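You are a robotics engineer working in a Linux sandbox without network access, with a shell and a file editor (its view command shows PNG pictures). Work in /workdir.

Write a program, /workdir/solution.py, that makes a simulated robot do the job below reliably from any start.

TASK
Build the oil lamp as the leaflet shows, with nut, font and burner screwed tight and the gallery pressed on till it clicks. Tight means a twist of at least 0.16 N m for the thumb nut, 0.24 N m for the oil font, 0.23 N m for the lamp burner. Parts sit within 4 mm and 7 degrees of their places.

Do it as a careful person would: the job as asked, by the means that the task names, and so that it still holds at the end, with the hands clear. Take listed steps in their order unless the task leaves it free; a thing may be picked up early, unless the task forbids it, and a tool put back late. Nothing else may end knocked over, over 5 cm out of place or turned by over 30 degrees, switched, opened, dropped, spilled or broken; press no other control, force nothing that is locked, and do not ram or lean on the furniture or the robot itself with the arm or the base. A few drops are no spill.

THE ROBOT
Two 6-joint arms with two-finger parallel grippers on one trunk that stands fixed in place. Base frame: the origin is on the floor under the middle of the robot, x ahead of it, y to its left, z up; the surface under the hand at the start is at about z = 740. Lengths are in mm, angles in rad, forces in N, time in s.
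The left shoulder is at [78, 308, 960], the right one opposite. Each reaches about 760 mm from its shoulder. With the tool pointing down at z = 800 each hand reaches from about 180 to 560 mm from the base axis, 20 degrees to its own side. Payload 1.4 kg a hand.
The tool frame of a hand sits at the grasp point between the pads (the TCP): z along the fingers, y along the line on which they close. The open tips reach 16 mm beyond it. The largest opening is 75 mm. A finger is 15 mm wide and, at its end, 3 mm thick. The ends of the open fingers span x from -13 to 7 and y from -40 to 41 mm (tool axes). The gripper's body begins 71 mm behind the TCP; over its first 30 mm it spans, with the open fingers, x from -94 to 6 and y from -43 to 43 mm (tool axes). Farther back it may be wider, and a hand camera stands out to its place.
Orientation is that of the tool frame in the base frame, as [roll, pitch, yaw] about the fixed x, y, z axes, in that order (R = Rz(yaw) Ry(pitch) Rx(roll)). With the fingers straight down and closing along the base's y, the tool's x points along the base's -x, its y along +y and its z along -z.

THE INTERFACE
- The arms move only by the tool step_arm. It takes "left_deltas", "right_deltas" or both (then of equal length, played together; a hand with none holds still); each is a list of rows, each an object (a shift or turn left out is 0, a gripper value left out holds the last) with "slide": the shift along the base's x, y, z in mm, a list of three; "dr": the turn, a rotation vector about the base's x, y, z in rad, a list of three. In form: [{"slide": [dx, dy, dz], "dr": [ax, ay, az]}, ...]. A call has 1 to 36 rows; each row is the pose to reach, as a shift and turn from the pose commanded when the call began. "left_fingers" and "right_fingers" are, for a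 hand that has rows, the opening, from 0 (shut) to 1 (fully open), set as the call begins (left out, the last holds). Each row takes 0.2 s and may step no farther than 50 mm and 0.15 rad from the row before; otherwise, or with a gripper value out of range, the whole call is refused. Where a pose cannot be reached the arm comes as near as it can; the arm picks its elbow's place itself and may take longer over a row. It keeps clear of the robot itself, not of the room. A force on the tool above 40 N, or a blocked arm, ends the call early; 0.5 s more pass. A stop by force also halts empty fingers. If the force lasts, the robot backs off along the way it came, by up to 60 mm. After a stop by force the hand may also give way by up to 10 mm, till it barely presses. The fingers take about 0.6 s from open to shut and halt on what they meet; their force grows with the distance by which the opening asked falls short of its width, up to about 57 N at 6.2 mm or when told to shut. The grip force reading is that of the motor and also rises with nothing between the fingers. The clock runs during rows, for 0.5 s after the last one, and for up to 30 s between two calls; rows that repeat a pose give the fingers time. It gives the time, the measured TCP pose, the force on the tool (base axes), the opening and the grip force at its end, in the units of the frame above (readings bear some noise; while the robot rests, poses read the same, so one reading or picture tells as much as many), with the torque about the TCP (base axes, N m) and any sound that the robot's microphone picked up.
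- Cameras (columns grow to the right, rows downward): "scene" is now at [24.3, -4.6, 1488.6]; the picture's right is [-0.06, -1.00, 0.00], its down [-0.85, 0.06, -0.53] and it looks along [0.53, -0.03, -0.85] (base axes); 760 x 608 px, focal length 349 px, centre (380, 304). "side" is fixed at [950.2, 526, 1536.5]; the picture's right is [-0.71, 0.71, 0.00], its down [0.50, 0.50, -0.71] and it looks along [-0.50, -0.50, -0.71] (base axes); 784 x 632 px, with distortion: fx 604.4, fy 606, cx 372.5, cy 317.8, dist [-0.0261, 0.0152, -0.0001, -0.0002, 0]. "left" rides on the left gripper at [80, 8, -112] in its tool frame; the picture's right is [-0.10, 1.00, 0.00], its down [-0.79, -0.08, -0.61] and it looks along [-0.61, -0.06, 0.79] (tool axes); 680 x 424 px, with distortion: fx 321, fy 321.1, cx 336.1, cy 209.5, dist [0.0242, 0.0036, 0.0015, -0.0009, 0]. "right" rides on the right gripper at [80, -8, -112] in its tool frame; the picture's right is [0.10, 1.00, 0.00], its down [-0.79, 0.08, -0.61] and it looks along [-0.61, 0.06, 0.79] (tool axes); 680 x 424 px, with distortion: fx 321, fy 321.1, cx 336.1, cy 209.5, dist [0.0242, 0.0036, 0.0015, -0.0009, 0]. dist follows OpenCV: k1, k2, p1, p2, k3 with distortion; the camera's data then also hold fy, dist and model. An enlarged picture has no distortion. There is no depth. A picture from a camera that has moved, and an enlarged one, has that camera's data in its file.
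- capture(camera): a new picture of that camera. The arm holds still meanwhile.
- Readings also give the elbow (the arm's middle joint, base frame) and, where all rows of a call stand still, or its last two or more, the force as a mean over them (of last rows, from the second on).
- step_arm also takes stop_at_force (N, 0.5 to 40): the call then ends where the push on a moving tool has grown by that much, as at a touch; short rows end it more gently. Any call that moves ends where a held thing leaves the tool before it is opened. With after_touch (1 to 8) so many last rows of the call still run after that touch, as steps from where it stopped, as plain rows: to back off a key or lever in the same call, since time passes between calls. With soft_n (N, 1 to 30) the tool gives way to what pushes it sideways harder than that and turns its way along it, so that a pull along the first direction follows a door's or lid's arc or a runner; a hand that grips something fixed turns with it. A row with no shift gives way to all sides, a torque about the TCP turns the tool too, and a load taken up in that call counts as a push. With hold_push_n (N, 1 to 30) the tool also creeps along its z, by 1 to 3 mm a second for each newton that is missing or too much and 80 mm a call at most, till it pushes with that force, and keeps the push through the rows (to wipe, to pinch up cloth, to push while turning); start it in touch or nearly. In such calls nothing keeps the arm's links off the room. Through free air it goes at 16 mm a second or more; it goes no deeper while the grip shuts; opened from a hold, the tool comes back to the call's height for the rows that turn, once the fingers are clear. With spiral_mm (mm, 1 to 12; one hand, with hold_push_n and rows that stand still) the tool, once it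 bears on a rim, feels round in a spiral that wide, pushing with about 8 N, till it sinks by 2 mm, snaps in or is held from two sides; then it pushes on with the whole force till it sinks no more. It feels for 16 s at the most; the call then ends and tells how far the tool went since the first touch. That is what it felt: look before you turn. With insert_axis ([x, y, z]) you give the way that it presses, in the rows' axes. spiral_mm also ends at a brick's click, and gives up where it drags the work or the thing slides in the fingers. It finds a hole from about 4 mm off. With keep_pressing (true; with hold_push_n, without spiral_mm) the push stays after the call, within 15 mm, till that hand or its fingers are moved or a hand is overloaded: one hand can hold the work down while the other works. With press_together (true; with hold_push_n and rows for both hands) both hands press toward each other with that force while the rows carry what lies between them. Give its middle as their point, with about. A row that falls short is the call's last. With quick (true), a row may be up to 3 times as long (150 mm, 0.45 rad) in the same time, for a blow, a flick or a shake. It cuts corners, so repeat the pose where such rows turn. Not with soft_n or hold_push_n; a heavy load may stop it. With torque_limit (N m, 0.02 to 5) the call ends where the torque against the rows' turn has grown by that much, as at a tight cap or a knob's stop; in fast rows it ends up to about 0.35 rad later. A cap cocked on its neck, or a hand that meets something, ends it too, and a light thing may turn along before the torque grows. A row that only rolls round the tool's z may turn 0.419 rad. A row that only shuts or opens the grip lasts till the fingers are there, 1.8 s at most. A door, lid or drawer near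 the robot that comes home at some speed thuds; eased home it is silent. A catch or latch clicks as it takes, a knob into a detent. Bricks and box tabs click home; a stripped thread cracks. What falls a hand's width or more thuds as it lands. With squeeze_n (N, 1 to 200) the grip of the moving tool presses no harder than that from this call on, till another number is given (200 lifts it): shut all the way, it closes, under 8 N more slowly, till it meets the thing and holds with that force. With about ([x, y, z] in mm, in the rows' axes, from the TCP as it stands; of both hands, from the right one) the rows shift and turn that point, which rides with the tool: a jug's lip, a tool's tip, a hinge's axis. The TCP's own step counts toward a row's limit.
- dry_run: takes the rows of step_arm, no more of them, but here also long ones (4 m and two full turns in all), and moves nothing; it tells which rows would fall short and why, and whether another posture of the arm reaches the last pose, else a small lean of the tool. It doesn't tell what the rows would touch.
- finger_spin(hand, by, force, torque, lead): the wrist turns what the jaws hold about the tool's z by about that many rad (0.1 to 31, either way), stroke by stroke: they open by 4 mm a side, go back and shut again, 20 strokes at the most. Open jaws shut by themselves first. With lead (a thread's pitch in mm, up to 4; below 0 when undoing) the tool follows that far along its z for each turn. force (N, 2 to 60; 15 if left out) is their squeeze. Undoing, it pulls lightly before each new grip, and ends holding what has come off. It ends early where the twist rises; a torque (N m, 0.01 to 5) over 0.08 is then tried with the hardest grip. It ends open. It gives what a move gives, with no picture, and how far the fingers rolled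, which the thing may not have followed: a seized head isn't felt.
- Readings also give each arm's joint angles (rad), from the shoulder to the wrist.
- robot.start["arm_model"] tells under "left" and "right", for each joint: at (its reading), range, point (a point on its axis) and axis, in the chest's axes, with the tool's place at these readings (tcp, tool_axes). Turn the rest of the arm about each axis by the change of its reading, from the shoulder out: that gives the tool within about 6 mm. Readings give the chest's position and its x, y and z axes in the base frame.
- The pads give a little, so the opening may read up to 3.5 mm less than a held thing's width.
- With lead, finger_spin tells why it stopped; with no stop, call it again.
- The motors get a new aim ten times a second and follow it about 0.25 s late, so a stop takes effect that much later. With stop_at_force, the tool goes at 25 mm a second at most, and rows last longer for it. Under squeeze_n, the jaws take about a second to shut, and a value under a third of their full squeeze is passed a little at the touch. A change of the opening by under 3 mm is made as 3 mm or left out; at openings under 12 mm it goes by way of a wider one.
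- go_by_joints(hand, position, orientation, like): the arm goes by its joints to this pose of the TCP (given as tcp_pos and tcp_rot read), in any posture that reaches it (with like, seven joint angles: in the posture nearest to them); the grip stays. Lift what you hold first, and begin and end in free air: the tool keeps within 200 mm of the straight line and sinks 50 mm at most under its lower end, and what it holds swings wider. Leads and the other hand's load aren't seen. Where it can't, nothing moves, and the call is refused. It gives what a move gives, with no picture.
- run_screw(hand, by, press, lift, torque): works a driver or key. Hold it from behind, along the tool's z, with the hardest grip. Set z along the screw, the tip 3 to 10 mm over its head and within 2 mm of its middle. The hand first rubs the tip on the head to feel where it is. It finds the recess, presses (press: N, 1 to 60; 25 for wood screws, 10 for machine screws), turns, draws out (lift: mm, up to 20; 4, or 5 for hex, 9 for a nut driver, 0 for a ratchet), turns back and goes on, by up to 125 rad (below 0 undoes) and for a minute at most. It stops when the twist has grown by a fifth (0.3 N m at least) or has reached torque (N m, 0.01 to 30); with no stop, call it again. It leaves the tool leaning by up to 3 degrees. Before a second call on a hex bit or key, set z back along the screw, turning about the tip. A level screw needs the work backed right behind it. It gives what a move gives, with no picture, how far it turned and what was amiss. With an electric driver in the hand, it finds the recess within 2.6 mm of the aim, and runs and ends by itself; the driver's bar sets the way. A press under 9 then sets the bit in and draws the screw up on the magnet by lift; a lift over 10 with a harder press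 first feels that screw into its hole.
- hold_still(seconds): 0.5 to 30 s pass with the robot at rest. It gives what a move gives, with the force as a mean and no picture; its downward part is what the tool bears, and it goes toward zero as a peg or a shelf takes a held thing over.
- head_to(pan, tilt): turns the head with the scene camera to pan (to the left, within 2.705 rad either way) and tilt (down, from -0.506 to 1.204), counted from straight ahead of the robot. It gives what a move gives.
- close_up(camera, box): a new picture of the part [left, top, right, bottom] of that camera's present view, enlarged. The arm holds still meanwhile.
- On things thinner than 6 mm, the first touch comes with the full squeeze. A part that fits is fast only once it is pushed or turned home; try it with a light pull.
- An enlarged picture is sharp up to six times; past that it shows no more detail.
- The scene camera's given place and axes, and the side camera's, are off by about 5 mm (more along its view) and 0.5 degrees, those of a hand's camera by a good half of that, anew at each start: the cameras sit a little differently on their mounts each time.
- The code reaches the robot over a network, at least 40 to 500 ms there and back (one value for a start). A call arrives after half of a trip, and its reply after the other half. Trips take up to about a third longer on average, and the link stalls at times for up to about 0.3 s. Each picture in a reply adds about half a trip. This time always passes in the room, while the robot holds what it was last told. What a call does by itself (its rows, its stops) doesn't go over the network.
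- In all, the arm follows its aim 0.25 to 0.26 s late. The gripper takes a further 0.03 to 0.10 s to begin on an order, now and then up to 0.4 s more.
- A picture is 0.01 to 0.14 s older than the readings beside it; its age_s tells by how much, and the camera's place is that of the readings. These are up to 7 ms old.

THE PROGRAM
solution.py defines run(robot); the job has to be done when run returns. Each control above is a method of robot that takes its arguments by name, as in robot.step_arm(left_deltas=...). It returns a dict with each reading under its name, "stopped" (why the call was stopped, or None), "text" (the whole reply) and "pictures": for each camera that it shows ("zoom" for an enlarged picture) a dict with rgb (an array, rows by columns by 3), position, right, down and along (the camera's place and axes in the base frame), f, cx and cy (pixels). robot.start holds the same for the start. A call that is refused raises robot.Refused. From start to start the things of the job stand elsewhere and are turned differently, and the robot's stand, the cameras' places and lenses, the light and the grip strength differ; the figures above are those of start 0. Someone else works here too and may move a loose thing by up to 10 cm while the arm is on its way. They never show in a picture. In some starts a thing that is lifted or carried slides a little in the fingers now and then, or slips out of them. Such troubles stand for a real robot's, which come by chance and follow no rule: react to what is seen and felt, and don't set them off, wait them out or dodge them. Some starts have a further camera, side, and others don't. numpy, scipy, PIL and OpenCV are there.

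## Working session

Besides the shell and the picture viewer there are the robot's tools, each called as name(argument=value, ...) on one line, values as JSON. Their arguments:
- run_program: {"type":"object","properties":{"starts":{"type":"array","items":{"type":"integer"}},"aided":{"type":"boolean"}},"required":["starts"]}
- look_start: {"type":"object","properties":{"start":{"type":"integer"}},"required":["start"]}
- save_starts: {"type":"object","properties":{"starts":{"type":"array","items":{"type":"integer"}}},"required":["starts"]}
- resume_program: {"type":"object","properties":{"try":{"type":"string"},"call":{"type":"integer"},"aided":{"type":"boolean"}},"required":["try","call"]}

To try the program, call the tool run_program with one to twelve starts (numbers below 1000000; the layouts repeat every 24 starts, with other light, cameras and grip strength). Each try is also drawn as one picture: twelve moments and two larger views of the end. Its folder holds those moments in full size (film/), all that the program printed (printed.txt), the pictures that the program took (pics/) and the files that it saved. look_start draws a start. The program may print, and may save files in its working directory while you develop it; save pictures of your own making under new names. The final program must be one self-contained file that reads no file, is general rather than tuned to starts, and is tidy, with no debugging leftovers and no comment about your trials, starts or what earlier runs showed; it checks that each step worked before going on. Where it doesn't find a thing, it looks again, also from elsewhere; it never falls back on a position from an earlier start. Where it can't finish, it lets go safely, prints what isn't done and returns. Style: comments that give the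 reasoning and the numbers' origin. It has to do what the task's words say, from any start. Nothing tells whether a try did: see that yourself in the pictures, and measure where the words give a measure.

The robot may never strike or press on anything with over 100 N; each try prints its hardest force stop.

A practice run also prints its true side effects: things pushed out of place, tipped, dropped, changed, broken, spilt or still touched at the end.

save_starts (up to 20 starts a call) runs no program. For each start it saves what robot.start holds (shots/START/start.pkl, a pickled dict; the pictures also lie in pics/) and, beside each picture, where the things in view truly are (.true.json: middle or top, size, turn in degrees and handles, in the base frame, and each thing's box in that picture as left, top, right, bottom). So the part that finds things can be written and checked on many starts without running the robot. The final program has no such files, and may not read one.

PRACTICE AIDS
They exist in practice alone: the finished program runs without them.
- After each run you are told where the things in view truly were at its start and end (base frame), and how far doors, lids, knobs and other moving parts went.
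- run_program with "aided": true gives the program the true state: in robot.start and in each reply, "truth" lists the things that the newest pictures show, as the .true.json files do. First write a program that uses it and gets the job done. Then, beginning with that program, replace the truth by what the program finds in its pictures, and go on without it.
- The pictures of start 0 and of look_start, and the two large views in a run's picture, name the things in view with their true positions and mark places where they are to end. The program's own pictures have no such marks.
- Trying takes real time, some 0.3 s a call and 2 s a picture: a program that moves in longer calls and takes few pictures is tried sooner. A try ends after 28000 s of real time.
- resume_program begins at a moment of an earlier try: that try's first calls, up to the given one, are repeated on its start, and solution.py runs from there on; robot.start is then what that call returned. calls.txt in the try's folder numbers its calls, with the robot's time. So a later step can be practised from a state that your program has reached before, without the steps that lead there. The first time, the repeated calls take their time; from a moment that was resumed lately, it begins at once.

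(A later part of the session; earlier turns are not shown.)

View /workdir/pics/a.png

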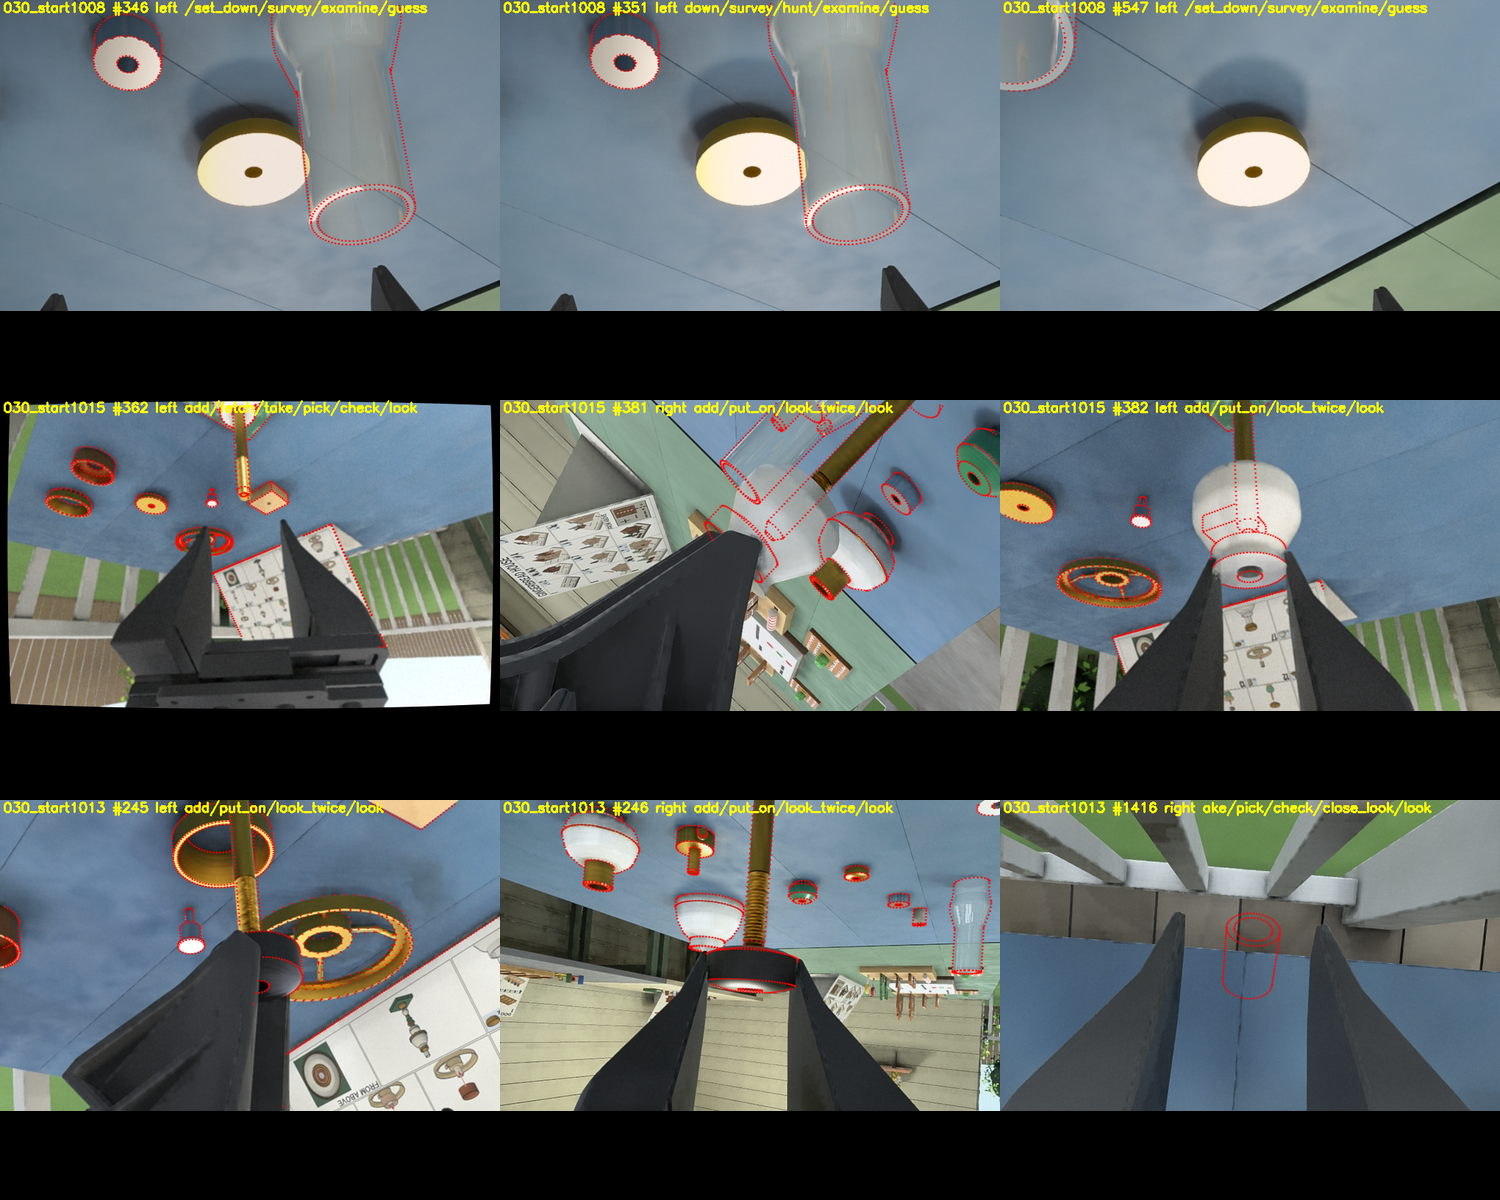

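```bash
cd /workdir && cat src/2_shapes.py src/3_vision.py
```

```text
# ---------------------------------------------------------------------------- shapes

class Turned:
    """A body of revolution. Its profile runs counter-clockwise in (r, z); a third number marks
    a corner that is rounded and shows no line."""

    def __init__(self, profile):
        self.p = np.array([v[:2] for v in profile], float)
        self.sharp = np.array([len(v) == 2 for v in profile])
        self.d = np.roll(self.p, -1, 0) - self.p
        self.n = unit(np.c_[self.d[:, 1], -self.d[:, 0]])
        self.corner_n = unit(self.n + np.roll(self.n, 1, 0))
        self.faces = np.flatnonzero(2 * self.p[:, 0] + self.d[:, 0] > 0)
        self.centre = np.array([0, 0, (self.p[:, 1].max() + self.p[:, 1].min()) / 2])
        self.reach = norm(self.p - self.centre[1:]).max()
        self.points = self.swing(self.p, np.arange(4)[:, None] * np.pi / 2).reshape(-1, 3)

    @staticmethod
    def swing(flat, angle):
        """Profile points or normals, turned about the axis."""
        return np.stack(np.broadcast_arrays(flat[..., 0] * np.cos(angle), flat[..., 0] * np.sin(angle),
                                            flat[..., 1]), -1)

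    def along(self, i, spacing):
        count = max(1, round(norm(self.d[i]) / spacing))
        return self.p[i] + (np.arange(count)[:, None] + 0.5) / count * self.d[i]

    def edges(self, eye, spacing):
        """Points of the lines that show from the eye, with their tangents and surface normals."""
        out = []
        rho, azimuth = np.hypot(eye[0], eye[1]), np.arctan2(eye[1], eye[0])
        for i, (r, z) in enumerate(self.p):
            if r > 0:
                count = max(12, int(2 * np.pi * r / spacing))
                a = (np.arange(count) + 0.5) * 2 * np.pi / count
                toward = np.c_[rho * np.cos(a) - r, np.full(count, eye[2] - z)]
                before, after = toward @ self.n[i - 1] > 0, toward @ self.n[i] > 0
                a = azimuth + a[before | after if self.sharp[i] else before != after]
                out.append((self.swing(self.p[i], a), self.swing(EYE[0, :2], a + np.pi / 2),
                            self.swing(self.corner_n[i], a)))
            nr, nz = self.n[i]
            grazing = nr * r - nz * (eye[2] - z)
            if i in self.faces and abs(grazing) < abs(nr) * rho:
                points = self.along(i, spacing)
                for sign in (1, -1):
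                    a = np.full(len(points), azimuth + sign * np.arccos(grazing / (nr * rho)))
                    out.append((self.swing(points, a), self.swing(unit(self.d[i]), a),
                                self.swing(self.n[i], a)))
        return [np.vstack(column) for column in zip(*out)]

    def hides(self, X, eye):
        """Which of the sight lines from the points X to the eye cut one of its cones."""
        D = eye - X
        p, d, n = self.p[self.faces], self.d[self.faces], self.n[self.faces]
        A, B, C = [(u[:, :2] * v[:, :2]).sum(1)[:, None] for u, v in ((D, D), (X, D), (X, X))]
        e, g, m = (n * p).sum(1) - n[:, 1] * X[:, 2:], -n[:, 1] * D[:, 2:], n[:, 0] ** 2
        a, b, c = m * A - g * g, m * B - e * g, m * C - e * e
        square = np.where(m < 1e-9, 0, b * b - a * c)
        hit = np.zeros(len(X), bool)
        for sign in (1, -1):
            t = (sign * np.sqrt(np.abs(square)) - b) / np.where(np.abs(a) < 1e-9, 1e-9, a)
            r = np.sqrt(np.abs(A * t * t + 2 * B * t + C)) - p[:, 0]
            z = X[:, 2:] + t * D[:, 2:] - p[:, 1]
            share = (r * d[:, 0] + z * d[:, 1]) / (d * d).sum(1)
            hit |= ((square >= 0) & (t > 0) & (t < 1) & (share >= 0) & (share <= 1)
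                    & (np.abs(r * n[:, 0] + z * n[:, 1]) < 0.05)).any(1)
        return hit

    def skin(self, spacing):
        """Points all over the surface, with their normals."""
        out = []
        for i in self.faces:
            for point in self.along(i, spacing):
                a = np.linspace(0, 2 * np.pi, max(4, int(2 * np.pi * point[0] / spacing)), False)
                out.append(np.c_[self.swing(point, a + i), self.swing(self.n[i], a + i)])
        return np.vstack(out)

    @cached_property
    def distances(self):
        """The distance to it over (r, z) in half millimetres; z begins 80 mm below its foot."""
        outside = np.ones((680, 300), np.uint8)
        cv2.fillPoly(outside, [np.round((self.p + [0, 80]) * 32).astype(np.int32)], 0, shift=4)
        return cv2.distanceTransform(outside, cv2.DIST_L2, cv2.DIST_MASK_PRECISE) / 2

    def gap(self, X):
        return self.distances[(2 * X[:, 2] + 160.5).clip(0, 679).astype(int),
                              (2 * np.hypot(X[:, 0], X[:, 1]) + 0.5).clip(0, 299).astype(int)]


class Convex:
    """The convex body round some points."""

    def __init__(self, points):
        self.points = np.array(points, float)
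        self.planes = ConvexHull(self.points).equations
        self.centre = (self.points.min(0) + self.points.max(0)) / 2
        self.reach = norm(self.points - self.centre).max()

    def hides(self, X, eye):
        height = X @ self.planes[:, :3].T + self.planes[:, 3]
        rate = (eye - X) @ self.planes[:, :3].T
        t = -height / np.where(np.abs(rate) < 1e-9, 1e-9, rate)
        return np.where(rate < 0, t, 0).max(1).clip(0) < np.where(rate > 0, t, 1).min(1).clip(None, 1)


class Box(Convex):
    """A box round the origin; core holds its half sides."""

    def __init__(self, *sides):
        self.core = np.array(sides) / 2
        super().__init__((np.array(list(np.ndindex(2, 2, 2))) * 2 - 1) * self.core)

    def along(self, k, spacing):
        count = max(1, round(2 * self.core[k] / spacing))
        return ((np.arange(count) + 0.5) * 2 / count - 1) * self.core[k]

    def edges(self, eye, spacing):
        out = []
        for k in range(3):
            axis, run = EYE[k, :3], self.along(k, spacing)[:, None]
            for corner in self.points[self.points[:, k] > 0] * (1 - axis):
                out.append((corner + run * axis, 0 * run + axis, 0 * run + unit(np.sign(corner))))
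        return [np.vstack(column) for column in zip(*out)]

    def skin(self, spacing):
        out = []
        for k in range(3):
            face = np.insert(grid(*[self.along(j, spacing) for j in range(3) if j != k]), k, 0, 1)
            out += [np.c_[face + side * self.core, 0 * face + side] for side in (EYE[k, :3], -EYE[k, :3])]
        return np.vstack(out)

    def gap(self, X):
        return norm((np.abs(X) - self.core).clip(0))


def turned(*profile):
    return Turned(profile), EYE


def slab(depth, width, height, T=EYE):
    return Box(depth, width, height), T @ up(height / 2)


def bar(start, end, radius, azimuth=0.0):
    """A round bar between two points (r, z) of the half plane at an azimuth."""
    d = np.subtract(end, start)
    shape = Turned([(0, 0), (radius, 0), (radius, norm(d)), (0, norm(d))])
    return shape, spin(azimuth) @ pose(ry(np.arctan2(*d)), [start[0], 0, start[1]])


class Grip:
    """Where the pads close: at a height on the part, over a width, so deep along the tool's z,
    and on its axis or on a wall that far out."""

    def __init__(self, height, width, depth, out=0.0):
        self.height, self.width, self.out = height, width, out
        self.point = np.array([1.0, 0, depth])      # the pads' middle lies at x = 1
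        self.opening = min(75, width + 16)

    def tool(self, T, azimuth, tilt):
        """The tool's pose that takes a part at T."""
        R = lean(azimuth, tilt)
        return pose(R, apply(T, [0, 0, self.height]) + self.out * R[..., 1] - R @ self.point)


class Part:
    """A thing's shape and how to handle it. Its frame has z along its axis, from its foot.

    seat is the height of its foot over the table in the finished lamp, mouth the height at
    which it begins to go on. A part with a twist is screwed down the last mm, its thread.
    period is the turn after which it looks the same, 0 if it is round.
    """

    def __init__(self, pieces, colours, grips=(), seat=0.0, mouth=168.0, kg=0.0, squeeze=200,
                 thread=0.0, twist=0.0, period=0.0, reversible=False, glass=False):
        self.pieces, self.colours, self.grips = pieces, colours.split(), grips
        # Sight puts a part on the lamp 1.4 to 3 mm above its true height, and all goes by sight.
        self.seat, self.mouth = seat and seat + 2, mouth + 2
        self.rest, self.twist, self.kg, self.squeeze = self.seat + thread, twist, kg, squeeze
        self.period, self.reversible, self.glass = period, reversible, glass
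        self.turn_step = 0.07 if glass else 0.13        # faint edges need a finer search
        self.body = [(shape, P) for shape, P in pieces if P[2, 2] > 0.8]
        self.trim = [(shape, P) for shape, P in pieces if P[2, 2] <= 0.8]       # spokes, knob
        corners = np.vstack([apply(P, shape.points) for shape, P in pieces])
        self.height, self.radius = corners[:, 2].max(), norm(corners[:, :2]).max()
        self.middle = np.array([0, 0, self.height / 2])
        self.reach = norm(corners - self.middle).max()
        self.spacing = np.clip(self.reach / 6, 3, 10)
        self.skin = self.surface(self.spacing)
        # The centre of mass, as an integral over the surface (Gauss), and its height over the
        # table for each degree of tilt: the part comes to rest in the dips of that curve.
        z, nz = self.surface(self.spacing / 3)[:, [2, 5]].T
        self.mass_centre = np.array([0, 0, (z * z * nz).sum() / (2 * z * nz).sum()])
        rim = np.vstack([apply(P, shape.points) for shape, P in self.body]) - self.mass_centre
        tilts = np.arange(181)[:, None] * DEG
        self.rise = (norm(rim[:, :2]) * np.sin(tilts) - rim[:, 2] * np.cos(tilts)).max(1)

    def surface(self, spacing):
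        skins = [(shape.skin(spacing), P) for shape, P in self.pieces]
        return np.vstack([np.c_[apply(P, s[:, :3]), s[:, 3:] @ P[:3, :3].T] for s, P in skins])

    def resting_tilt(self, tilt):
        """The tilt at which it comes to rest when it is let go at a tilt."""
        k = round(tilt / DEG)
        while True:
            lower = min(range(max(0, k - 2), min(181, k + 3)), key=lambda j: self.rise[j])
            if self.rise[lower] >= self.rise[k]:
                return k * DEG
            k = lower

    def lying(self, R, xy=(0, 0), floor=TABLE):
        """Its pose when it is turned by R and touches the floor, its centre of mass over xy."""
        height = np.interp(tilt_of(R) / DEG, np.arange(181), self.rise)
        return pose(R, joined(xy, floor + height) - R @ self.mass_centre)


def wall_grips(height, thickness, depth, radius):
    return [Grip(height, thickness, depth, side * radius) for side in (1, -1)]


# The profiles were measured in close pictures from several sides, the seats and mouths on the
# built lamp, the weights from the arm's sag. The parts stand in the leaflet's order. Low parts
# are held by the fingers' last 6 mm, to keep the tips off what lies below.
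PARTS = {
    'base': Part([slab(130, 130, 20), turned((0, 20), (4, 20), (4, 165), (2, 168), (0, 168))],
                 'green brass', [Grip(135, 8, 0)], kg=0.8, period=np.pi / 2),
    'dome': Part([turned((4.5, 0), (28, 0), (28, 8.8), (20.2, 16), (11, 19.5, 0), (4.5, 20))],
                 'brass', [Grip(7.5, 56, 10.5)], seat=20, squeeze=30),
    'black ring': Part([turned((4.5, 0), (10, 0, 0), (17, 2), (17, 12), (10, 14, 0), (4.5, 14))],
                       'dark', [Grip(8, 34, 10.5)], seat=40, squeeze=30, reversible=True),
    'stem': Part([turned((4.5, 0), (13.4, 0), (19.9, 7.1, 0), (19.9, 17.8, 0), (11.5, 32.2, 0),
                         (13.1, 38), (4.5, 38))],
                 'pale', [Grip(13, 40, 7)], seat=54, squeeze=30),
    'brass ring': Part([turned((4.5, 0), (8, 0, 0), (14, 2), (14, 10), (8, 12, 0), (4.5, 12))],
                       'brass', [Grip(7.5, 28, 10.5)], seat=92, squeeze=30, reversible=True),
    'bead': Part([turned((4.5, 0), (12.1, 0), (18.7, 6.2), (18.7, 17.8), (12.1, 24), (4.5, 24))],
                 'green', [Grip(12, 37.4, 8)], seat=104, squeeze=30, reversible=True),
    'cup': Part([turned((4.5, 0), (13, 0), (25, 6.7), (25, 14.1), (4.5, 14.1))],
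                'brass', [Grip(10, 50, 10)], seat=128, squeeze=30),
    'nut': Part([turned((4.4, 0), (14, 0), (14, 12), (4.4, 12))],
                'pale blue', [Grip(7.5, 28, 10.5)], seat=143, thread=7, twist=0.16, reversible=True),
    'font': Part([turned((0, 0), (17.3, 0), (17.3, 5), (30.8, 13.2, 0), (33.2, 17.4, 0), (36, 27.4),
                         (33.2, 36.8, 0), (30.6, 42.8, 0), (21.4, 50, 0), (13.5, 50), (13.5, 71),
                         (12.6, 72), (9.4, 72), (9.4, 60), (0, 60))],
                 'pale brass', [Grip(62, 27, 8)], seat=156, thread=4, twist=0.24, kg=0.3),
    'holder': Part([turned((14.2, 0), (21.2, 0), (21.2, 11.8), (14.2, 11.8)),
                    turned((52.2, 15.2), (62.8, 15.2), (62.8, 25.7), (61.1, 25.7), (58.8, 17.7),
                           (52.2, 17.7))]
                   + [bar(*ends, 1.5, (45 + 90 * k) * DEG) for k in range(4)
                      for ends in (((21, 6), (39, 6)), ((39, 6), (53, 15)))],
                   'brass', [Grip(8, 42.4, 10.5)] + wall_grips(22.5, 3, 12.5, 61.5),
                   seat=206, mouth=228, period=np.pi / 2),
    'burner': Part([turned((0, 0), (19.7, 0), (19.7, 16.2), (6, 16.2), (6, 39), (5.3, 41.5),
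                           (4.1, 41.5), (4.1, 20), (0, 20)),
                    bar((19.7, 10), (29.5, 10), 1.3), bar((29.5, 10), (32.3, 10), 5.2)],
                   'brass', [Grip(10, 39.4, 9)], seat=218, mouth=228, thread=4, twist=0.23, period=2 * np.pi),
    'wick': Part([turned((6.5, 0), (9.1, 0), (9.1, 24), (6.5, 24))],
                 'pale', [Grip(16, 18.2, 9)], seat=234, mouth=259.5, squeeze=8, reversible=True),
    'gallery': Part([turned((10, 0), (24.2, 0), (24.2, 22), (22.6, 22), (22.6, 8), (10, 8))],
                    'copper', [Grip(14, 48.4, 8)], seat=234, mouth=258, squeeze=30),
    'spreader': Part([turned((0, 0), (2.7, 0), (2.7, 13.3), (7, 13.3), (7, 25.5), (9.1, 25.5),
                             (9.1, 27.5), (0, 27.5))],
                     'pale blue', [Grip(25, 18.2, 9)], seat=245, mouth=259.5, squeeze=15),
    'chimney': Part([turned((17.7, 0), (19.7, 0), (19.7, 14, 0), (22.5, 26, 0), (22.5, 34.5, 0),
                            (15.9, 57, 0), (15.9, 112.2), (13.8, 112.2), (13.8, 57, 0), (17.7, 14, 0))],
                    'pale blue', [Grip(90, 31.8, 0)], seat=242, mouth=256, squeeze=30, glass=True),
    'shade': Part([turned((54, 0), (57.2, 0), (57.2, 11.3), (52.4, 32.1, 0), (41.2, 51.3, 0),
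                          (29.1, 61), (29.1, 76), (25.9, 76), (25.9, 58), (54, 11.3, 0))],
                  'pale', [Grip(69, 58.2, 9)] + wall_grips(6, 3.2, 9, 55.6), seat=224, mouth=231.7),
    'crown': Part([turned((22.1, 0), (24.5, 0), (24.5, 7), (29.8, 7), (29.8, 19), (27.3, 19))],
                  'brass', [Grip(14.5, 59.6, 10.5)], seat=293, mouth=300, squeeze=30),
    'block': Part([slab(50, 50, 20)], 'wood', period=np.pi / 2),
    'leaflet': Part([slab(4, 424, 303, pose(ry(31 * DEG)))], 'pale', period=2 * np.pi),
}
ORDER = [name for name, part in PARTS.items() if part.seat]

# The gripper, from the task's figures and its own camera's pictures: (z, thickness, back edge)
# along a finger, whose front edge runs at x = 7.
FINGER_SECTIONS = np.array([(-62, 25, -62), (-18, 11, -30), (16, 3.5, -5)])
TIPS = np.array([7.0, 0, 16])       # where leaning fingertips touch
FINGER = Convex([(x, y, z) for z, thick, back in FINGER_SECTIONS for x in (7, back) for y in (0, thick)])
SLIDE = Convex(grid([-95, -40], [0, 25], [-62, -46]))
PALM = Convex([(x, y, z) for x in (-94, 6) for y in (-43, 43) for z in (-62, -88)])
MOTOR = Turned([(0, 0), (29, 0), (29, 100), (0, 100)])
# What the links may hide, taken generously; the elbow has a wide bracket.
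LINKS = [Turned([(0, -0.8 * r), (r, -0.8 * r), (r, length + 0.8 * r), (0, length + 0.8 * r)])
         for length, r in ((UPPER_ARM, 62), (60, 62), (245, 44), (WRIST_LINK, 40), (75, 36))]
CAMERA = Convex(np.vstack([grid([0], [-8, 8], [-97, -113]), grid([68, 108], [-24, 24], [-102, -142])]))


def hand_pieces(width):
    sides = [np.diag([1.0, side, 1, 1]) @ shift([0, width / 2, 0]) for side in (1, -1)]
    return [(PALM, EYE), (MOTOR, shift([-44, 0, -190]))] + [(shape, T) for shape in (FINGER, SLIDE) for T in sides]


def arm_pieces(hand, q):
    _, joints, axes = linkage(hand, q)
    corners = bends(joints, axes)
    return [(link, pose(np.c_[np.cross(axes[1], run), axes[1], run], start))
            for link, run, start in zip(LINKS, unit(np.diff(corners, axis=0)), corners)]


# ---------------------------------------------------------------------------- pictures

class View:
    """One picture, free of distortion, with the pose that the robot states for its camera."""

    def __init__(self, camera, stated, f, c, rgb):
        self.camera, self.stated, self.f, self.c, self.rgb = camera, stated, f, c, rgb
        self.size = np.array(rgb.shape[1::-1])
        self.smaller = {}

    @classmethod
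    def of(cls, camera, picture):
        axes = np.array([picture['right'], picture['down'], picture['along']]).T
        f = np.array([picture['f'], picture.get('fy', picture['f'])])
        c = np.array([picture['cx'], picture['cy']]) - 0.5      # pixel 0 spans 0 to 1
        rgb = np.ascontiguousarray(picture['rgb'])
        if 'dist' in picture:
            rgb = cv2.undistort(rgb, np.array([[f[0], 0, c[0]], [0, f[1], c[1]], [0, 0, 1]]),
                                np.array(picture['dist'], float))
        return cls(camera, pose(Rotation.from_matrix(axes).as_matrix(), picture['position']), f, c, rgb)

    def coarse(self, part, depth):
        """A copy so small that a search may turn a part that far off in steps of its turn_step:
        its ends then move by 3.6 pixels, about the width of an edge."""
        level = round(np.log(part.reach * part.turn_step * self.f[0] / max(depth, 60) / 3.6) / np.log(1.5))
        if level > 0 and level not in self.smaller:
            size = (self.size / 1.5 ** level).astype(int)
            scale = size / self.size
            self.smaller[level] = View(self.camera, self.stated, self.f * scale, (self.c + 0.5) * scale - 0.5,
                                       cv2.resize(self.rgb, size.tolist(), interpolation=cv2.INTER_AREA))
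        return self.smaller.get(level, self)

    def project(self, X):
        return X[..., :2] / np.maximum(X[..., 2:], 1) * self.f + self.c

    def inside(self, X, border=4):
        uv = self.project(X)
        return (X[..., 2] > 20) & ((uv > border) & (uv < self.size - 1 - border)).all(-1)

    def sample(self, image, X):
        u, v = np.round(self.project(X)).astype(int).clip(0, self.size - 1).T
        return image[v, u]

    @cached_property
    def gradient(self):
        """Of the logarithm, so that shade doesn't weaken an edge, in units of the grain."""
        image = cv2.GaussianBlur(np.log(self.rgb.astype(np.float32) + 40), (0, 0), 0.9)
        gx, gy = cv2.Sobel(image, -1, 1, 0, scale=1 / 8), cv2.Sobel(image, -1, 0, 1, scale=1 / 8)
        grain = max(float(np.median(norm(gx[::3, ::3]))), 0.002)
        return gx / grain, gy / grain

    @cached_property
    def edge_maps(self):
        """For 12 directions, how surely an edge faces that way, from 0 to 255, a little spread."""
        gx, gy = self.gradient
        xx, xy, yy = (gx * gx).sum(2), (gx * gy).sum(2), (gy * gy).sum(2)
        maps = []
        for a in np.arange(12) * np.pi / 12:
            c, s = float(np.cos(a)), float(np.sin(a))
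            share = (c * c * xx + 2 * c * s * xy + s * s * yy) / (xx + yy + 9)
            maps.append(cv2.convertScaleAbs(cv2.GaussianBlur(np.square(np.square(share)), (0, 0), 1.3), alpha=255))
        maps = np.array(maps)
        maps[:, [0, -1]] = maps[:, :, [0, -1]] = 0
        return maps


def unhidden(X, pieces):
    """Which of the points no piece hides; all in the camera's frame."""
    seen = np.ones(len(X), bool)
    for shape, T in pieces:
        centre = apply(T, shape.centre)
        near = seen & (norm(np.cross(unit(X), centre)) < shape.reach)
        if near.any():
            back = inv(T)
            seen[near] = ~shape.hides(apply(back, X[near]), back[:3, 3])
    return seen


def placed(pieces, T):
    return [(shape, T @ P) for shape, P in pieces]


class Outline:
    """The lines of some pieces that a view should show: points X in the camera's frame, and the
    lines' normals in the picture. The thing is at T, and others may hide it."""

    def __init__(self, view, pieces, T, others=(), most=150):
        self.view, self.T = view, T
        pieces = placed(pieces, T)
        spacing = 4 * max(norm(T[:3, 3]), 60) / view.f[0]      # 4 pixels
        found = []
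        for shape, P in pieces:
            X, tangent, normal = shape.edges(inv(P)[:3, 3], spacing)
            found.append((apply(P, X), tangent @ P[:3, :3].T, normal @ P[:3, :3].T))
        X, tangent, normal = [np.vstack(column) for column in zip(*found)]
        keep = np.flatnonzero(view.inside(X))
        keep = keep[::len(keep) // (2 * most) + 1]
        keep = keep[unhidden(X[keep] + 0.15 * normal[keep], pieces + list(others))]
        self.X = X[keep]
        self.uv = view.project(self.X)
        run = unit(view.project(self.X + 0.05 * tangent[keep]) - self.uv)
        self.normal = np.c_[run[:, 1], -run[:, 0]]

    def __len__(self):
        return len(self.X)

    def scan(self, shifts, maps=None):
        """How well the outline lies on edges after each of many shifts in space."""
        maps = self.view.edge_maps if maps is None else maps
        width, height = self.view.size
        X, shifts = self.X.astype(np.float32), shifts.astype(np.float32)
        scale = 1 / np.maximum(X[:, 2] + shifts[:, 2:], 1)
        u, v = [((X[:, k] + shifts[:, k, None]) * scale * float(self.view.f[k]) + float(self.view.c[k] + 0.5))
                .clip(0, self.view.size[k] - 1).astype(np.int32) for k in (0, 1)]
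        facing = np.round(np.arctan2(self.normal[:, 1], self.normal[:, 0]) * 12 / np.pi).astype(int) % 12
        return maps.take((facing * height + v) * width + u).mean(1) / 255

    def slopes(self, X, normal):
        """Pixels along the normals per nudge of the thing."""
        a = normal * self.view.f / X[:, 2:]
        g = np.c_[a, -(a * X[:, :2]).sum(1) / X[:, 2]]
        return np.c_[np.cross(X - self.T[:3, 3], g), g]

    def match(self, tolerance):
        """Pairs each point with the edge across it, within about so many pixels. Gives the share
        of points that have one, and the normal equations of the nudge that lays them on it."""
        tolerance = max(tolerance, 0.12 * self.view.f[0] / norm(self.T[:3, 3]))     # the profiles' error
        reach = np.ceil(2.2 * tolerance) + 1
        offsets = np.arange(-reach, reach + 1)
        at = (self.uv[:, None] + offsets[:, None] * self.normal[:, None]).astype(np.float32)
        gx, gy = [cv2.remap(g, at[..., 0], at[..., 1], cv2.INTER_LINEAR) for g in self.view.gradient]
        nx, ny = self.normal[:, 0, None, None], self.normal[:, 1, None, None]
        across, askew = norm(gx * nx + gy * ny), norm(gy * nx - gx * ny)[:, 1:-1]
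        left, mid, right = across[:, :-2], across[:, 1:-1], across[:, 2:]
        peak = (mid > left) & (mid >= right) & (mid > 2.2) & (askew < 0.45 * mid + 0.7)
        vertex = offsets[1:-1] + 0.5 * (left - right) / np.minimum(left - 2 * mid + right, -1e-6)
        miss = np.where(peak, vertex, 0)
        weight = peak * mid / (mid + 4) * np.exp(-0.5 * (miss / tolerance) ** 2)
        best = np.arange(len(self)), weight.argmax(1)
        miss, weight = miss[best], weight[best]
        # Neighbours err alike, so an outline counts as 60 points at the most.
        A = self.slopes(self.X, self.normal)
        weighted = A.T * weight / (max(0.6, tolerance / 2) ** 2 * max(1, len(self) / 60))
        return (weight > 0.25).mean(), weighted @ A, weighted @ miss


TOLERANCES = (5, 3.5, 2.5, 1.8, 1.3, 1.0)       # pixels, from a rough start to a close fit
FEWEST_POINTS = 14
SEEN = 0.5      # a thing in its place has 0.7 to 0.95 of its outline on edges, a chance fit under 0.4


def fitting(shares):
    return sum(share > SEEN for share in shares.values())
```

```bash
cd /workdir && cat src/4_world.py src/7_rig.py
```

```text
# ---------------------------------------------------------------------------- what is where

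# The errors of an arm, as they showed against things at known places: for each joint an offset,
# a sag per N m, a backlash and a drift with the posture; then the pose of its foot and of its
# camera. Here are their usual values and their spread from start to start.
OFFSET, SAG, PLAY, DRIFT, FOOT, LENS = [slice(6 * k, 6 * k + 6) for k in range(6)]
DRIFT_SPREAD = np.array([0.05, 0.03, 0.04, 0.06, 0.07, 0.06]) * DEG
ARM_USUAL = np.r_[np.zeros(6), np.array([0, 0.05, 0.05, 0.3, 0.9, 0, 0.11, 0, 0, 0, 0.05, 0.04]) * DEG,
                  np.zeros(7), -0.8 * DEG, np.zeros(10)]
ARM_SPREAD = np.r_[np.array([1.5, 1, 1, 2.5, 2.5, 2.5, 0, 0.03, 0.06, 0.2, 0.5, 0,
                             0.04, 0.02, 0.02, 0.02, 0.04, 0.03]) * DEG, DRIFT_SPREAD,
                   0.5 * DEG, 0.6 * DEG, 0, 10, 10, 4, [0.3 * DEG] * 3, [3] * 3]


class World:
    """An extended Kalman filter over the errors of the arms and cameras and the poses of the
    things. A thing's pose is kept in the frame of what bears it: the table (None), a hand or
    the base. So a held part and the lamp are known to each other far better than to the room."""

    def __init__(self, mounts):
        self.mount = mounts
        self.slot, count = {}, 0
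        for key in [*SIDE, 'scene', *PARTS]:
            self.slot[key] = slice(count, count + (36 if key in SIDE else 6))
            count = self.slot[key].stop
        self.P = np.zeros((count, count))
        self.error = {hand: ARM_USUAL.copy() for hand in SIDE} | {'scene': np.zeros(6)}
        self.local, self.parent, self.last_seen = {}, {}, {}
        self.q, self.width = {}, {}
        self.play = {hand: np.zeros(6) for hand in SIDE}
        for hand in SIDE:
            self.widen(hand, ARM_SPREAD)
        self.widen('scene', [0.6 * DEG] * 3 + [7] * 3)

    def widen(self, key, spread):
        self.P[self.slot[key], self.slot[key]] += np.diag(np.square(spread))

    def loosen(self, name, tilt=0.0, turn=0.0, side=0.0, axial=0.0):
        """Allows for a thing having moved, in its own axes."""
        self.widen(name, [tilt, tilt, turn * bool(PARTS[name].period), side, side, axial])

    def stray(self, name, across, high=0.0):
        """Allows for a thing having moved across the table, however it lies."""
        axes = self.pose(name)[:3, :3]
        self.P[self.slot[name], self.slot[name]][3:, 3:] += axes.T @ np.diag([across, across, high]) ** 2 @ axes

    def jostle(self, name, mm):
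        """Allows for a thing having been touched, where it lies or on the lamp."""
        flat = abs(self.pose(name)[2, 2]) > 0.999 and self.parent[name] is None
        self.loosen(name, tilt=0 if flat else 0.02 * mm, turn=0.015 * mm)
        self.stray(name, mm, 0 if flat else mm / 3)

    def forget(self, name):
        if name in self.local:
            self.last_seen[name] = self.middle(name)
        self.P[self.slot[name]] = self.P[:, self.slot[name]] = 0
        self.local.pop(name, None)
        self.parent.pop(name, None)

    def put(self, name, T, parent=None, **spread):
        local = inv(self.pose(parent)) @ T
        self.forget(name)
        self.local[name], self.parent[name] = local, parent
        self.loosen(name, **spread)

    def turn_over(self, name):
        """Takes the other end of a reversible part for its foot."""
        self.put(name, self.pose(name) @ pose(rx(np.pi), 2 * PARTS[name].middle), self.parent[name])
        self.jostle(name, 3)

    def middle(self, name):
        return apply(self.pose(name), PARTS[name].middle)

    def on_axis(self, height):
        return apply(self.pose('base'), [0, 0, height])

    def on_lamp(self, name):
        return inv(self.pose('base')) @ self.pose(name)

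    def lamp_top(self, without=None):
        return max([PARTS['base'].height] + [self.local[name][2, 3] + PARTS[name].height
                                             for name in self.borne_by('base') if name != without])

    def borne_by(self, parent):
        return [name for name in self.local if self.parent[name] == parent]

    def move_arm(self, hand, q):
        """Takes a new reading: the backlash changes sides, and the drift is drawn anew in part."""
        step = q - self.q.get(hand, q)
        self.q[hand] = q
        self.play[hand] = np.clip(self.play[hand] - step / 0.002, -1, 1)
        kept = np.exp(-np.abs(step) / 0.05 - norm(step) / 0.5)
        self.error[hand][DRIFT] *= kept
        k = self.slot[hand].start + np.arange(36)[DRIFT]
        self.P[k] *= kept[:, None]
        self.P[:, k] *= kept
        self.P[k, k] += (1 - kept ** 2) * DRIFT_SPREAD ** 2

    def load_torques(self, hand, q):
        return sum((joint_torques(hand, q, [0, 0, -9.81 * PARTS[name].kg],
                                  apply(self.local[name], PARTS[name].mass_centre))
                    for name in self.borne_by(hand)), np.zeros(6))

    def foot(self, hand):
        p = shoulder(hand) - [0, 0, 40]
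        return shift(p) @ step_of(self.error[hand][FOOT]) @ shift(-p)

    def joint_error(self, hand, q):
        """True less read joint angles, and the torques that bend the arm."""
        e = self.error[hand]
        torques = weight_torques(*linkage(hand, q + e[OFFSET])) + self.load_torques(hand, q)
        return e[OFFSET] + e[SAG] * torques + e[PLAY] * self.play[hand] + e[DRIFT], torques

    def reading_for(self, hand, T):
        """The joint readings at which the tool truly is at T."""
        q = inverse(hand, inv(self.foot(hand)) @ T)
        return q - self.joint_error(hand, q - self.error[hand][OFFSET])[0]

    def pose(self, key):
        if key is None:
            return EYE
        if key in SIDE:
            return self.foot(key) @ forward(key, self.q[key] + self.joint_error(key, self.q[key])[0])
        return self.pose(self.parent[key]) @ self.local[key]

    def frame(self, key):
        """A pose, with its twist per unit of each entry of the state."""
        J = np.zeros((6, len(self.P)))
        if key is None:
            return EYE, J
        if key in SIDE:
            error, torques = self.joint_error(key, self.q[key])
            T, points, axes = linkage(key, self.q[key] + error)
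            foot = self.foot(key)
            points, axes = apply(foot, points), axes @ foot[:3, :3].T
            S = np.c_[axes, np.cross(points, axes)].T
            J[:, self.slot[key]][:, :30] = np.c_[S, S * torques, S * self.play[key], S,
                                                 twists(points[0] - [0, 0, 40])]
            return foot @ T, J
        T, J = self.frame(self.parent[key])
        T = T @ self.local[key]
        J[:, self.slot[key]] = twists(T[:3, 3], T[:3, :3])
        return T, J

    def camera(self, camera, stated=None):
        """The same for a camera; the head's stays put, and needs its stated pose."""
        if camera == 'scene':
            T, J = nudge(stated, self.error['scene']), self.frame(None)[1]
            J[:, self.slot['scene']] = twists(T[:3, 3])
            return T, J
        T, J = self.frame(camera)
        T = T @ self.mount[camera] @ step_of(self.error[camera][LENS])
        J[:, self.slot[camera]][:, LENS] = twists(T[:3, 3], T[:3, :3])
        return T, J

    def eye(self, view):
        return self.camera(view.camera, view.stated)[0]

    def screens(self, view):
        """By name, the pieces that can hide something, in the camera's frame."""
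        back = inv(self.eye(view))
        out = {hand: placed(hand_pieces(self.width[hand]) + [(CAMERA, EYE)] * (hand != view.camera),
                            back @ self.pose(hand))
               + placed(arm_pieces(hand, self.q[hand]), back @ self.foot(hand)) for hand in SIDE}
        return out | {name: placed(PARTS[name].pieces, back @ self.pose(name))
                      for name in self.local if not PARTS[name].glass}

    def outlines(self, view, names, most):
        """For the things in sight: the outline, and its nudge per unit of the state."""
        C, Jc = self.camera(view.camera, view.stated)
        screens, out = self.screens(view), {}
        owners = np.array([key for key, pieces in screens.items() for _ in pieces])
        pieces = [piece for pieces in screens.values() for piece in pieces]
        centres = np.array([apply(T, shape.centre) for shape, T in pieces])
        spans = np.array([shape.reach for shape, _ in pieces]) / norm(centres)
        spans = np.where(spans < 1, np.arcsin(spans.clip(0, 1)), np.pi)
        for name in names:
            part = PARTS[name]
            T, J = self.frame(name)
            seen = inv(C) @ T
            middle = apply(seen, part.middle)
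            if not view.inside(middle, -1.5 * part.reach * view.f[0] / max(middle[2], 20)):
                continue
            apart = np.arccos((unit(centres) @ unit(middle)).clip(-1, 1))
            near = (apart < spans + np.arcsin(min(1, part.reach / norm(middle)))) & (owners != name)
            outline = Outline(view, part.pieces, seen, [pieces[k] for k in np.flatnonzero(near)], most)
            if len(outline) >= FEWEST_POINTS:
                out[name] = outline, np.linalg.solve(twists(T[:3, 3], C[:3, :3]), J - Jc)
        return out

    def pair_up(self, view, names):
        """Finds each outline roughly, in as wide a window as its uncertainty asks for. Of the
        likely places it takes those that agree best with one error of the camera."""
        found, sure = [], []
        for name, (outline, J) in self.outlines(view, names, 50).items():
            middle = outline.X.mean(0)
            H = outline.slopes(np.array([middle, middle]), np.eye(2)) @ J
            spread = np.sqrt(np.diag(H @ self.P @ H.T).max())
            if spread < 2:
                sure.append(name)
            span = np.arange(0, min(3.2 * spread + 5, 160), 2.0)
            moves = grid(*[np.r_[-span[:0:-1], span]] * 2)
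            score = outline.scan(np.c_[moves * middle[2] / view.f, 0 * moves[:, 0]])
            score = (score - min(np.median(score), 0.15)) * min(1, len(outline) / 50) ** 0.5
            square = score.reshape(2 * len(span) - 1, -1).astype(np.float32)
            peaks = np.flatnonzero((square == cv2.dilate(square, np.ones((3, 3)))).ravel()
                                   & (score > max(0.1, score.max() / 2)))
            peaks = peaks[np.argsort(-score[peaks])[:25]]
            if len(peaks):
                found.append((name, H, moves[peaks], score[peaks], 1.5 + 0.02 * np.ptp(outline.uv, axis=0).max()))
        if not found:
            return sure, []
        found.sort(key=lambda entry: -entry[3][0])
        H = np.vstack([entry[1] for entry in found])
        prior = H @ self.P @ H.T + np.diag(np.repeat([entry[4] for entry in found], 2) ** 2)
        seeds = sorted((-score, i, j) for i, entry in enumerate(found) for j, score in enumerate(entry[3][:3]))
        best = 0, []
        for _, first, choice in seeds[:20]:
            mean, C, total, pairs = np.zeros(len(H)), prior, 0, []
            for i in sorted(range(len(found)), key=lambda i: i != first):
                name, slopes, moves, scores, _ = found[i]
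                k = slice(2 * i, 2 * i + 2)
                weight, miss = np.linalg.inv(C[k, k]), moves - mean[k]
                chi = (miss @ weight * miss).sum(1)
                gain = np.where(chi < 16, scores - 0.012 * chi, -1)
                j = choice if i == first else gain.argmax()
                if gain[j] >= 0.1:
                    total += gain[j] ** 2
                    pairs.append((name, slopes / 2, moves[j] / 2))      # good to 2 pixels
                    K = C[:, k] @ weight
                    mean, C = mean + K @ miss[j], C - K @ C[k]
            if total > best[0]:
                best = total, pairs
        return list(dict.fromkeys([pair[0] for pair in best[1]] + sure)), [pair[1:] for pair in best[1]]

    def observe(self, view, names=None, least=1):
        """Fits the state to a picture, unless fewer than least things fit then. Gives, for each
        thing that it should show, the share of the outline that lies on edges."""
        names = list(self.local) if names is None else names
        errors, poses = {key: e.copy() for key, e in self.error.items()}, dict(self.local)

        def move_to(x):
            self.error = {key: e + x[self.slot[key]] for key, e in errors.items()}
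            self.local = {name: T @ step_of(x[self.slot[name]]) for name, T in poses.items()}

        def solve(rows, x):
            H = np.vstack([row[0] for row in rows])
            miss = np.concatenate([row[1] for row in rows]) + H @ x
            S = H @ self.P @ H.T + np.eye(len(miss))
            K = np.linalg.solve(S, H @ self.P).T
            move_to(K @ miss)
            return K @ miss, K @ H

        x, gain = np.zeros(len(self.P)), np.zeros_like(self.P)
        paired, rows = self.pair_up(view, names)
        if rows:
            x = solve(rows, x)[0]
        for tolerance in TOLERANCES:
            rows = []
            for outline, J in self.outlines(view, paired, 150).values():
                share, information, pull = outline.match(tolerance)
                if share > 0.35:
                    # However sharp the fit, the shapes and lenses leave this much doubt.
                    doubt = np.r_[[0.002] * 3, 0.08, 0.08, 0.1 + 0.002 * outline.T[2, 3]]
                    C = np.linalg.inv(information + np.diag([0.1] * 3 + [1e-5] * 3))
                    whiten = np.linalg.inv(np.linalg.cholesky(C + np.diag(doubt ** 2)))
                    rows.append((whiten @ J, whiten @ C @ pull))
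            if not rows:
                break
            x, gain = solve(rows, x)
        shares = {name: outline.match(1.3)[0] for name, (outline, _) in self.outlines(view, names, 150).items()}
        if rows and fitting(shares) >= least:
            self.P = self.P - gain @ self.P
            self.P = (self.P + self.P.T) / 2
        else:
            move_to(0 * x)
        return shares


# ---------------------------------------------------------------------------- moving and looking

FRICTION_LAG = 0.003        # rad by which a joint stops short of its command


def stated_pose(reply, hand):
    return pose(Rotation.from_euler('xyz', reply[hand + '_tcp_rot']).as_matrix(), reply[hand + '_tcp_pos'])


def between(A, B, steps):
    """The poses of a straight move from A to B, without A."""
    return [nudge(A, difference(B, A) * (k + 1) / steps) for k in range(steps)]


def steps_for(A, B, mm, rad):
    x = difference(B, A)
    return int(max(norm(x[3:]) / mm, norm(x[:3]) / rad)) + 1


class Rig:
    """The robot's controls, in terms of true poses."""

    def __init__(self, robot):
        self.robot = robot
        self.lens = {camera: View.of(camera, robot.start['pictures'][camera]) for camera in ('scene', *SIDE)}
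        self.command = {hand: stated_pose(robot.start, hand) for hand in SIDE}
        self.world = World({hand: inv(self.command[hand]) @ self.lens[hand].stated for hand in SIDE})
        self.table = None
        self.bias = {hand: np.zeros(6) for hand in SIDE}
        self.calibrated, self.clicked = set(), False
        self.note(robot.start)

    def note(self, reply):
        self.reply = reply
        for hand in SIDE:
            self.world.move_arm(hand, inverse(hand, stated_pose(reply, hand)))
            self.world.width[hand] = reply[hand + '_grip_width']

    def call(self, control, **arguments):
        try:
            reply = getattr(self.robot, control)(**arguments)
        except self.robot.Refused as refusal:
            raise Trouble(f'{control} was refused: {refusal}') from refusal
        self.clicked |= any('heard' in line and ('snap' in line or 'click' in line)
                            for line in reply.get('text', '').splitlines())
        if 'left_tcp_pos' in reply:
            self.note(reply)
        return reply

    def held(self, hand):
        return next(iter(self.world.borne_by(hand)), None)

    def balls(self, hand, opening=0):
        load = [part_balls(name, self.world.local[name]) for name in self.world.borne_by(hand)]
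        return np.vstack(load + [hand_balls(self.world, hand, max(opening, self.world.width[hand]))])

    def space(self, hand, skip=()):
        return Space(self.world, self.table, hand, skip)

    def take_over(self, hand):
        """Rows count from the robot's last command, which isn't known after a stop. A move by
        the joints to where the hand is makes it known again."""
        self.command[hand] = stated_pose(self.reply, hand)
        self.bias[hand] = np.zeros(6)
        self.call('go_by_joints', hand=hand, position=list(self.reply[hand + '_tcp_pos']),
                  orientation=list(self.reply[hand + '_tcp_rot']), like=list(self.reply[hand + '_joint angles']))

    def send(self, hand, poses, opening=None, **options):
        """Commands tool poses as the robot reads them."""
        rows = []
        for A, B in zip([self.command[hand], *poses], poses):
            rows += between(A, B, steps_for(A, B, 49, 0.148))
        if opening is not None:
            options[hand + '_fingers'] = float(np.clip(opening / 75, 0, 1))
        for first in range(0, len(rows), 36):
            chunk = rows[first:first + 36]
            deltas = [difference(T, self.command[hand]).tolist() for T in chunk]
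            reply = self.call('step_arm', **{hand + '_deltas': [{'dr': x[:3], 'slide': x[3:]} for x in deltas]},
                              **options)
            self.command[hand] = chunk[-1]
            stop = reply['stopped'] or ('it was out of reach' if 'out of reach' in reply['text'] else None)
            if stop:
                self.take_over(hand)
                if 'left the tool' in stop and self.held(hand):
                    self.world.forget(self.held(hand))
                raise Trouble(f'the {hand} arm stopped: {stop}')

    def aim(self, hand, q, before, push, point):
        """The command that brings the soft joints to q, against friction and the load's weight,
        and makes a point of the tool push down with so many N."""
        torques = joint_torques(hand, q, [0, 0, -push], point) - self.world.load_torques(hand, q)
        lag = FRICTION_LAG * np.clip((q - before) / 0.0008, -1, 1)
        return (q + self.bias[hand] + lag + torques / STIFFNESS).clip(LOWEST + 0.01, HIGHEST - 0.01)

    def follow(self, hand, path, push=0.0, point=TIPS, **options):
        """Leads the joints through some readings, one a row."""
        steps = zip(path, [self.world.q[hand], *path], np.broadcast_to(push, len(path)))
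        self.send(hand, [forward(hand, self.aim(hand, *step, point)) for step in steps], **options)

    def sweep(self, hand, postures, pace=50, **options):
        """Straight joint moves that ease in and out, at up to pace mm a row."""
        path = []
        for a, b in zip([self.world.q[hand], *postures], postures):
            tools = forward(hand, np.linspace(a, b, 9))
            count = sum(max(norm(x[3:]) / pace, norm(x[:3]) / 0.15) for x in map(difference, tools[1:], tools))
            t = np.linspace(0, 1, int(1.3 * count) + 2)[1:, None]
            path += list(a + (b - a) * (t + 3 * t ** 2 - 2 * t ** 3) / 2)
        self.follow(hand, path, **options)

    def way(self, hand, start, goals, opening=None, margin=24):
        """The postures that lead round all obstacles to a goal, or to the first of some that the
        hand can get to."""
        space, balls = self.space(hand), self.balls(hand, opening or 0)
        for goal in np.atleast_2d(goals)[:30:5]:
            for share in (1, 0.35):
                path = space.route(start, goal, balls, share * margin)
                if path is not None:
                    return path
        raise Trouble(f'the {hand} arm finds no way')

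    def travel(self, hand, goals, opening=None, margin=24):
        """Goes that way; with a load, at half the pace. If need be, an idle arm makes room."""
        other = OTHER[hand]
        try:
            path = self.way(hand, self.world.q[hand], goals, opening, margin)
        except Trouble:
            if self.parked(other) or self.held(other):
                raise
            self.sweep(other, self.way(other, self.world.q[other], PARKED))
            path = self.way(hand, self.world.q[hand], goals, opening, margin)
        self.sweep(hand, path, 25 if self.held(hand) else 50, opening=opening)

    def hop(self, hand, T, height):
        """Lifts a heavy load, carries it and sets it down at the tool pose T, all in one call: the
        arm gives by up to 100 mm under it, and at rest the robot takes that for being blocked."""
        world, part = self.world, PARTS[self.held(hand)]
        stops = [self.reading_for(hand, U) for U in (up(height) @ world.pose(hand), up(height) @ T, T)]
        postures = np.array([world.q[hand], stops[0], *self.way(hand, *stops[:2], margin=45), stops[2]])
        lengths = norm(np.diff(postures, axis=0) * SWING)
        lengths[[0, -1]] = lengths.sum() / 6        # up and down, it goes slowly
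        along = np.r_[0, np.cumsum(lengths)] / lengths.sum()
        path = np.transpose([np.interp(np.arange(-2, 31) / 27, along, column) for column in postures.T])
        resting = np.r_[0.7, 0.4, 0.15, np.zeros(26), 0.15, 0.4, 0.7, 1]     # the table's share of the weight
        self.follow(hand, path, 9.81 * part.kg * resting, apply(world.local[self.held(hand)], part.mass_centre))

    def park(self, hand):
        if not self.parked(hand):
            self.travel(hand, PARKED)

    def parked(self, hand):
        return np.abs(self.world.q[hand] - PARKED).max() < 0.05

    def reading_for(self, hand, T):
        q = self.world.reading_for(hand, T)
        if not in_range(q, 0.01):
            raise Trouble(f'the {hand} arm falls short')
        return q

    def glide(self, hand, T, pace=15, **options):
        """Moves the tool straight to a true pose, at so many mm a row."""
        A, B = forward(hand, self.world.q[hand]), forward(hand, self.reading_for(hand, T))
        self.follow(hand, inverse(hand, np.array(between(A, B, steps_for(A, B, pace, 0.08)))), **options)

    def settle(self, hand, T, point, within, tries=6):
        """Brings a point of the tool to where it is in the pose T. Each call ends a few mrad
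        off at random, so it tries again, and learns what the misses have in common."""
        for _ in range(tries):
            miss = norm((apply(T, point) - apply(self.world.pose(hand), point)) * [1, 1, 0.6])
            if miss < within:
                return
            goal = self.reading_for(hand, T)
            self.glide(hand, T)
            gain = 0.5 if miss < 4 else 0.25
            self.bias[hand] = (self.bias[hand] + gain * (goal - self.world.q[hand])).clip(-0.025, 0.025)

    def fingers(self, hand, opening, squeeze=200):
        """Opens or shuts the grip where the hand is, and ends any push of the arm."""
        self.follow(hand, [self.world.q[hand]] * 3, opening=opening, squeeze_n=squeeze)

    def back_off(self, hand):
        """Draws an empty hand away from what it is near, along the freest of some lines."""
        tool = self.world.pose(hand)
        back, top = -tool[:3, 2], EYE[2, :3]
        ways = unit(np.array([back + 0.3 * top, back, top, back * [1, 1, 0] + 0.1 * top, tool[:3, 0]]))
        steps = np.array([4, 9, 15, 22, 30, 40, 50])
        readings = self.space(hand).readings(shift(steps[:, None, None] * ways) @ tool)
        gaps = self.space(hand).clearance(readings, self.balls(hand), 12)
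        merit = np.where(in_range(readings), gaps + 4 * gaps.clip(None, 2), -20).sum(0) - np.arange(len(ways))
        best = merit.argmax()
        reached = steps[np.cumprod(in_range(readings[:, best])) > 0]
        if len(reached):
            self.glide(hand, shift(reached[-1] * ways[best]) @ tool)

    def picture(self, camera, point=None, radius=None):
        """The camera's whole view, or so many mm round a point enlarged."""
        if point is None:
            view = View.of(camera, self.call('capture', camera=camera)['pictures'][camera])
        else:
            lens = self.lens[camera]
            X = apply(inv(self.world.eye(lens)), point)
            half = lens.size * np.clip(radius * lens.f[0] / max(X[2], 1) / lens.size[1], 1 / 12, 1 / 2)
            middle = lens.project(X).clip(half, lens.size - half)
            box = np.r_[middle - half, middle + half].tolist()
            view = View.of(camera, self.call('close_up', camera=camera, box=box)['pictures']['zoom'])
        if camera in SIDE:
            self.world.move_arm(camera, inverse(camera, view.stated @ inv(self.world.mount[camera])))
        return view

    def look(self, camera, point=None, radius=None):
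        return self.world.observe(self.picture(camera, point, radius))
```

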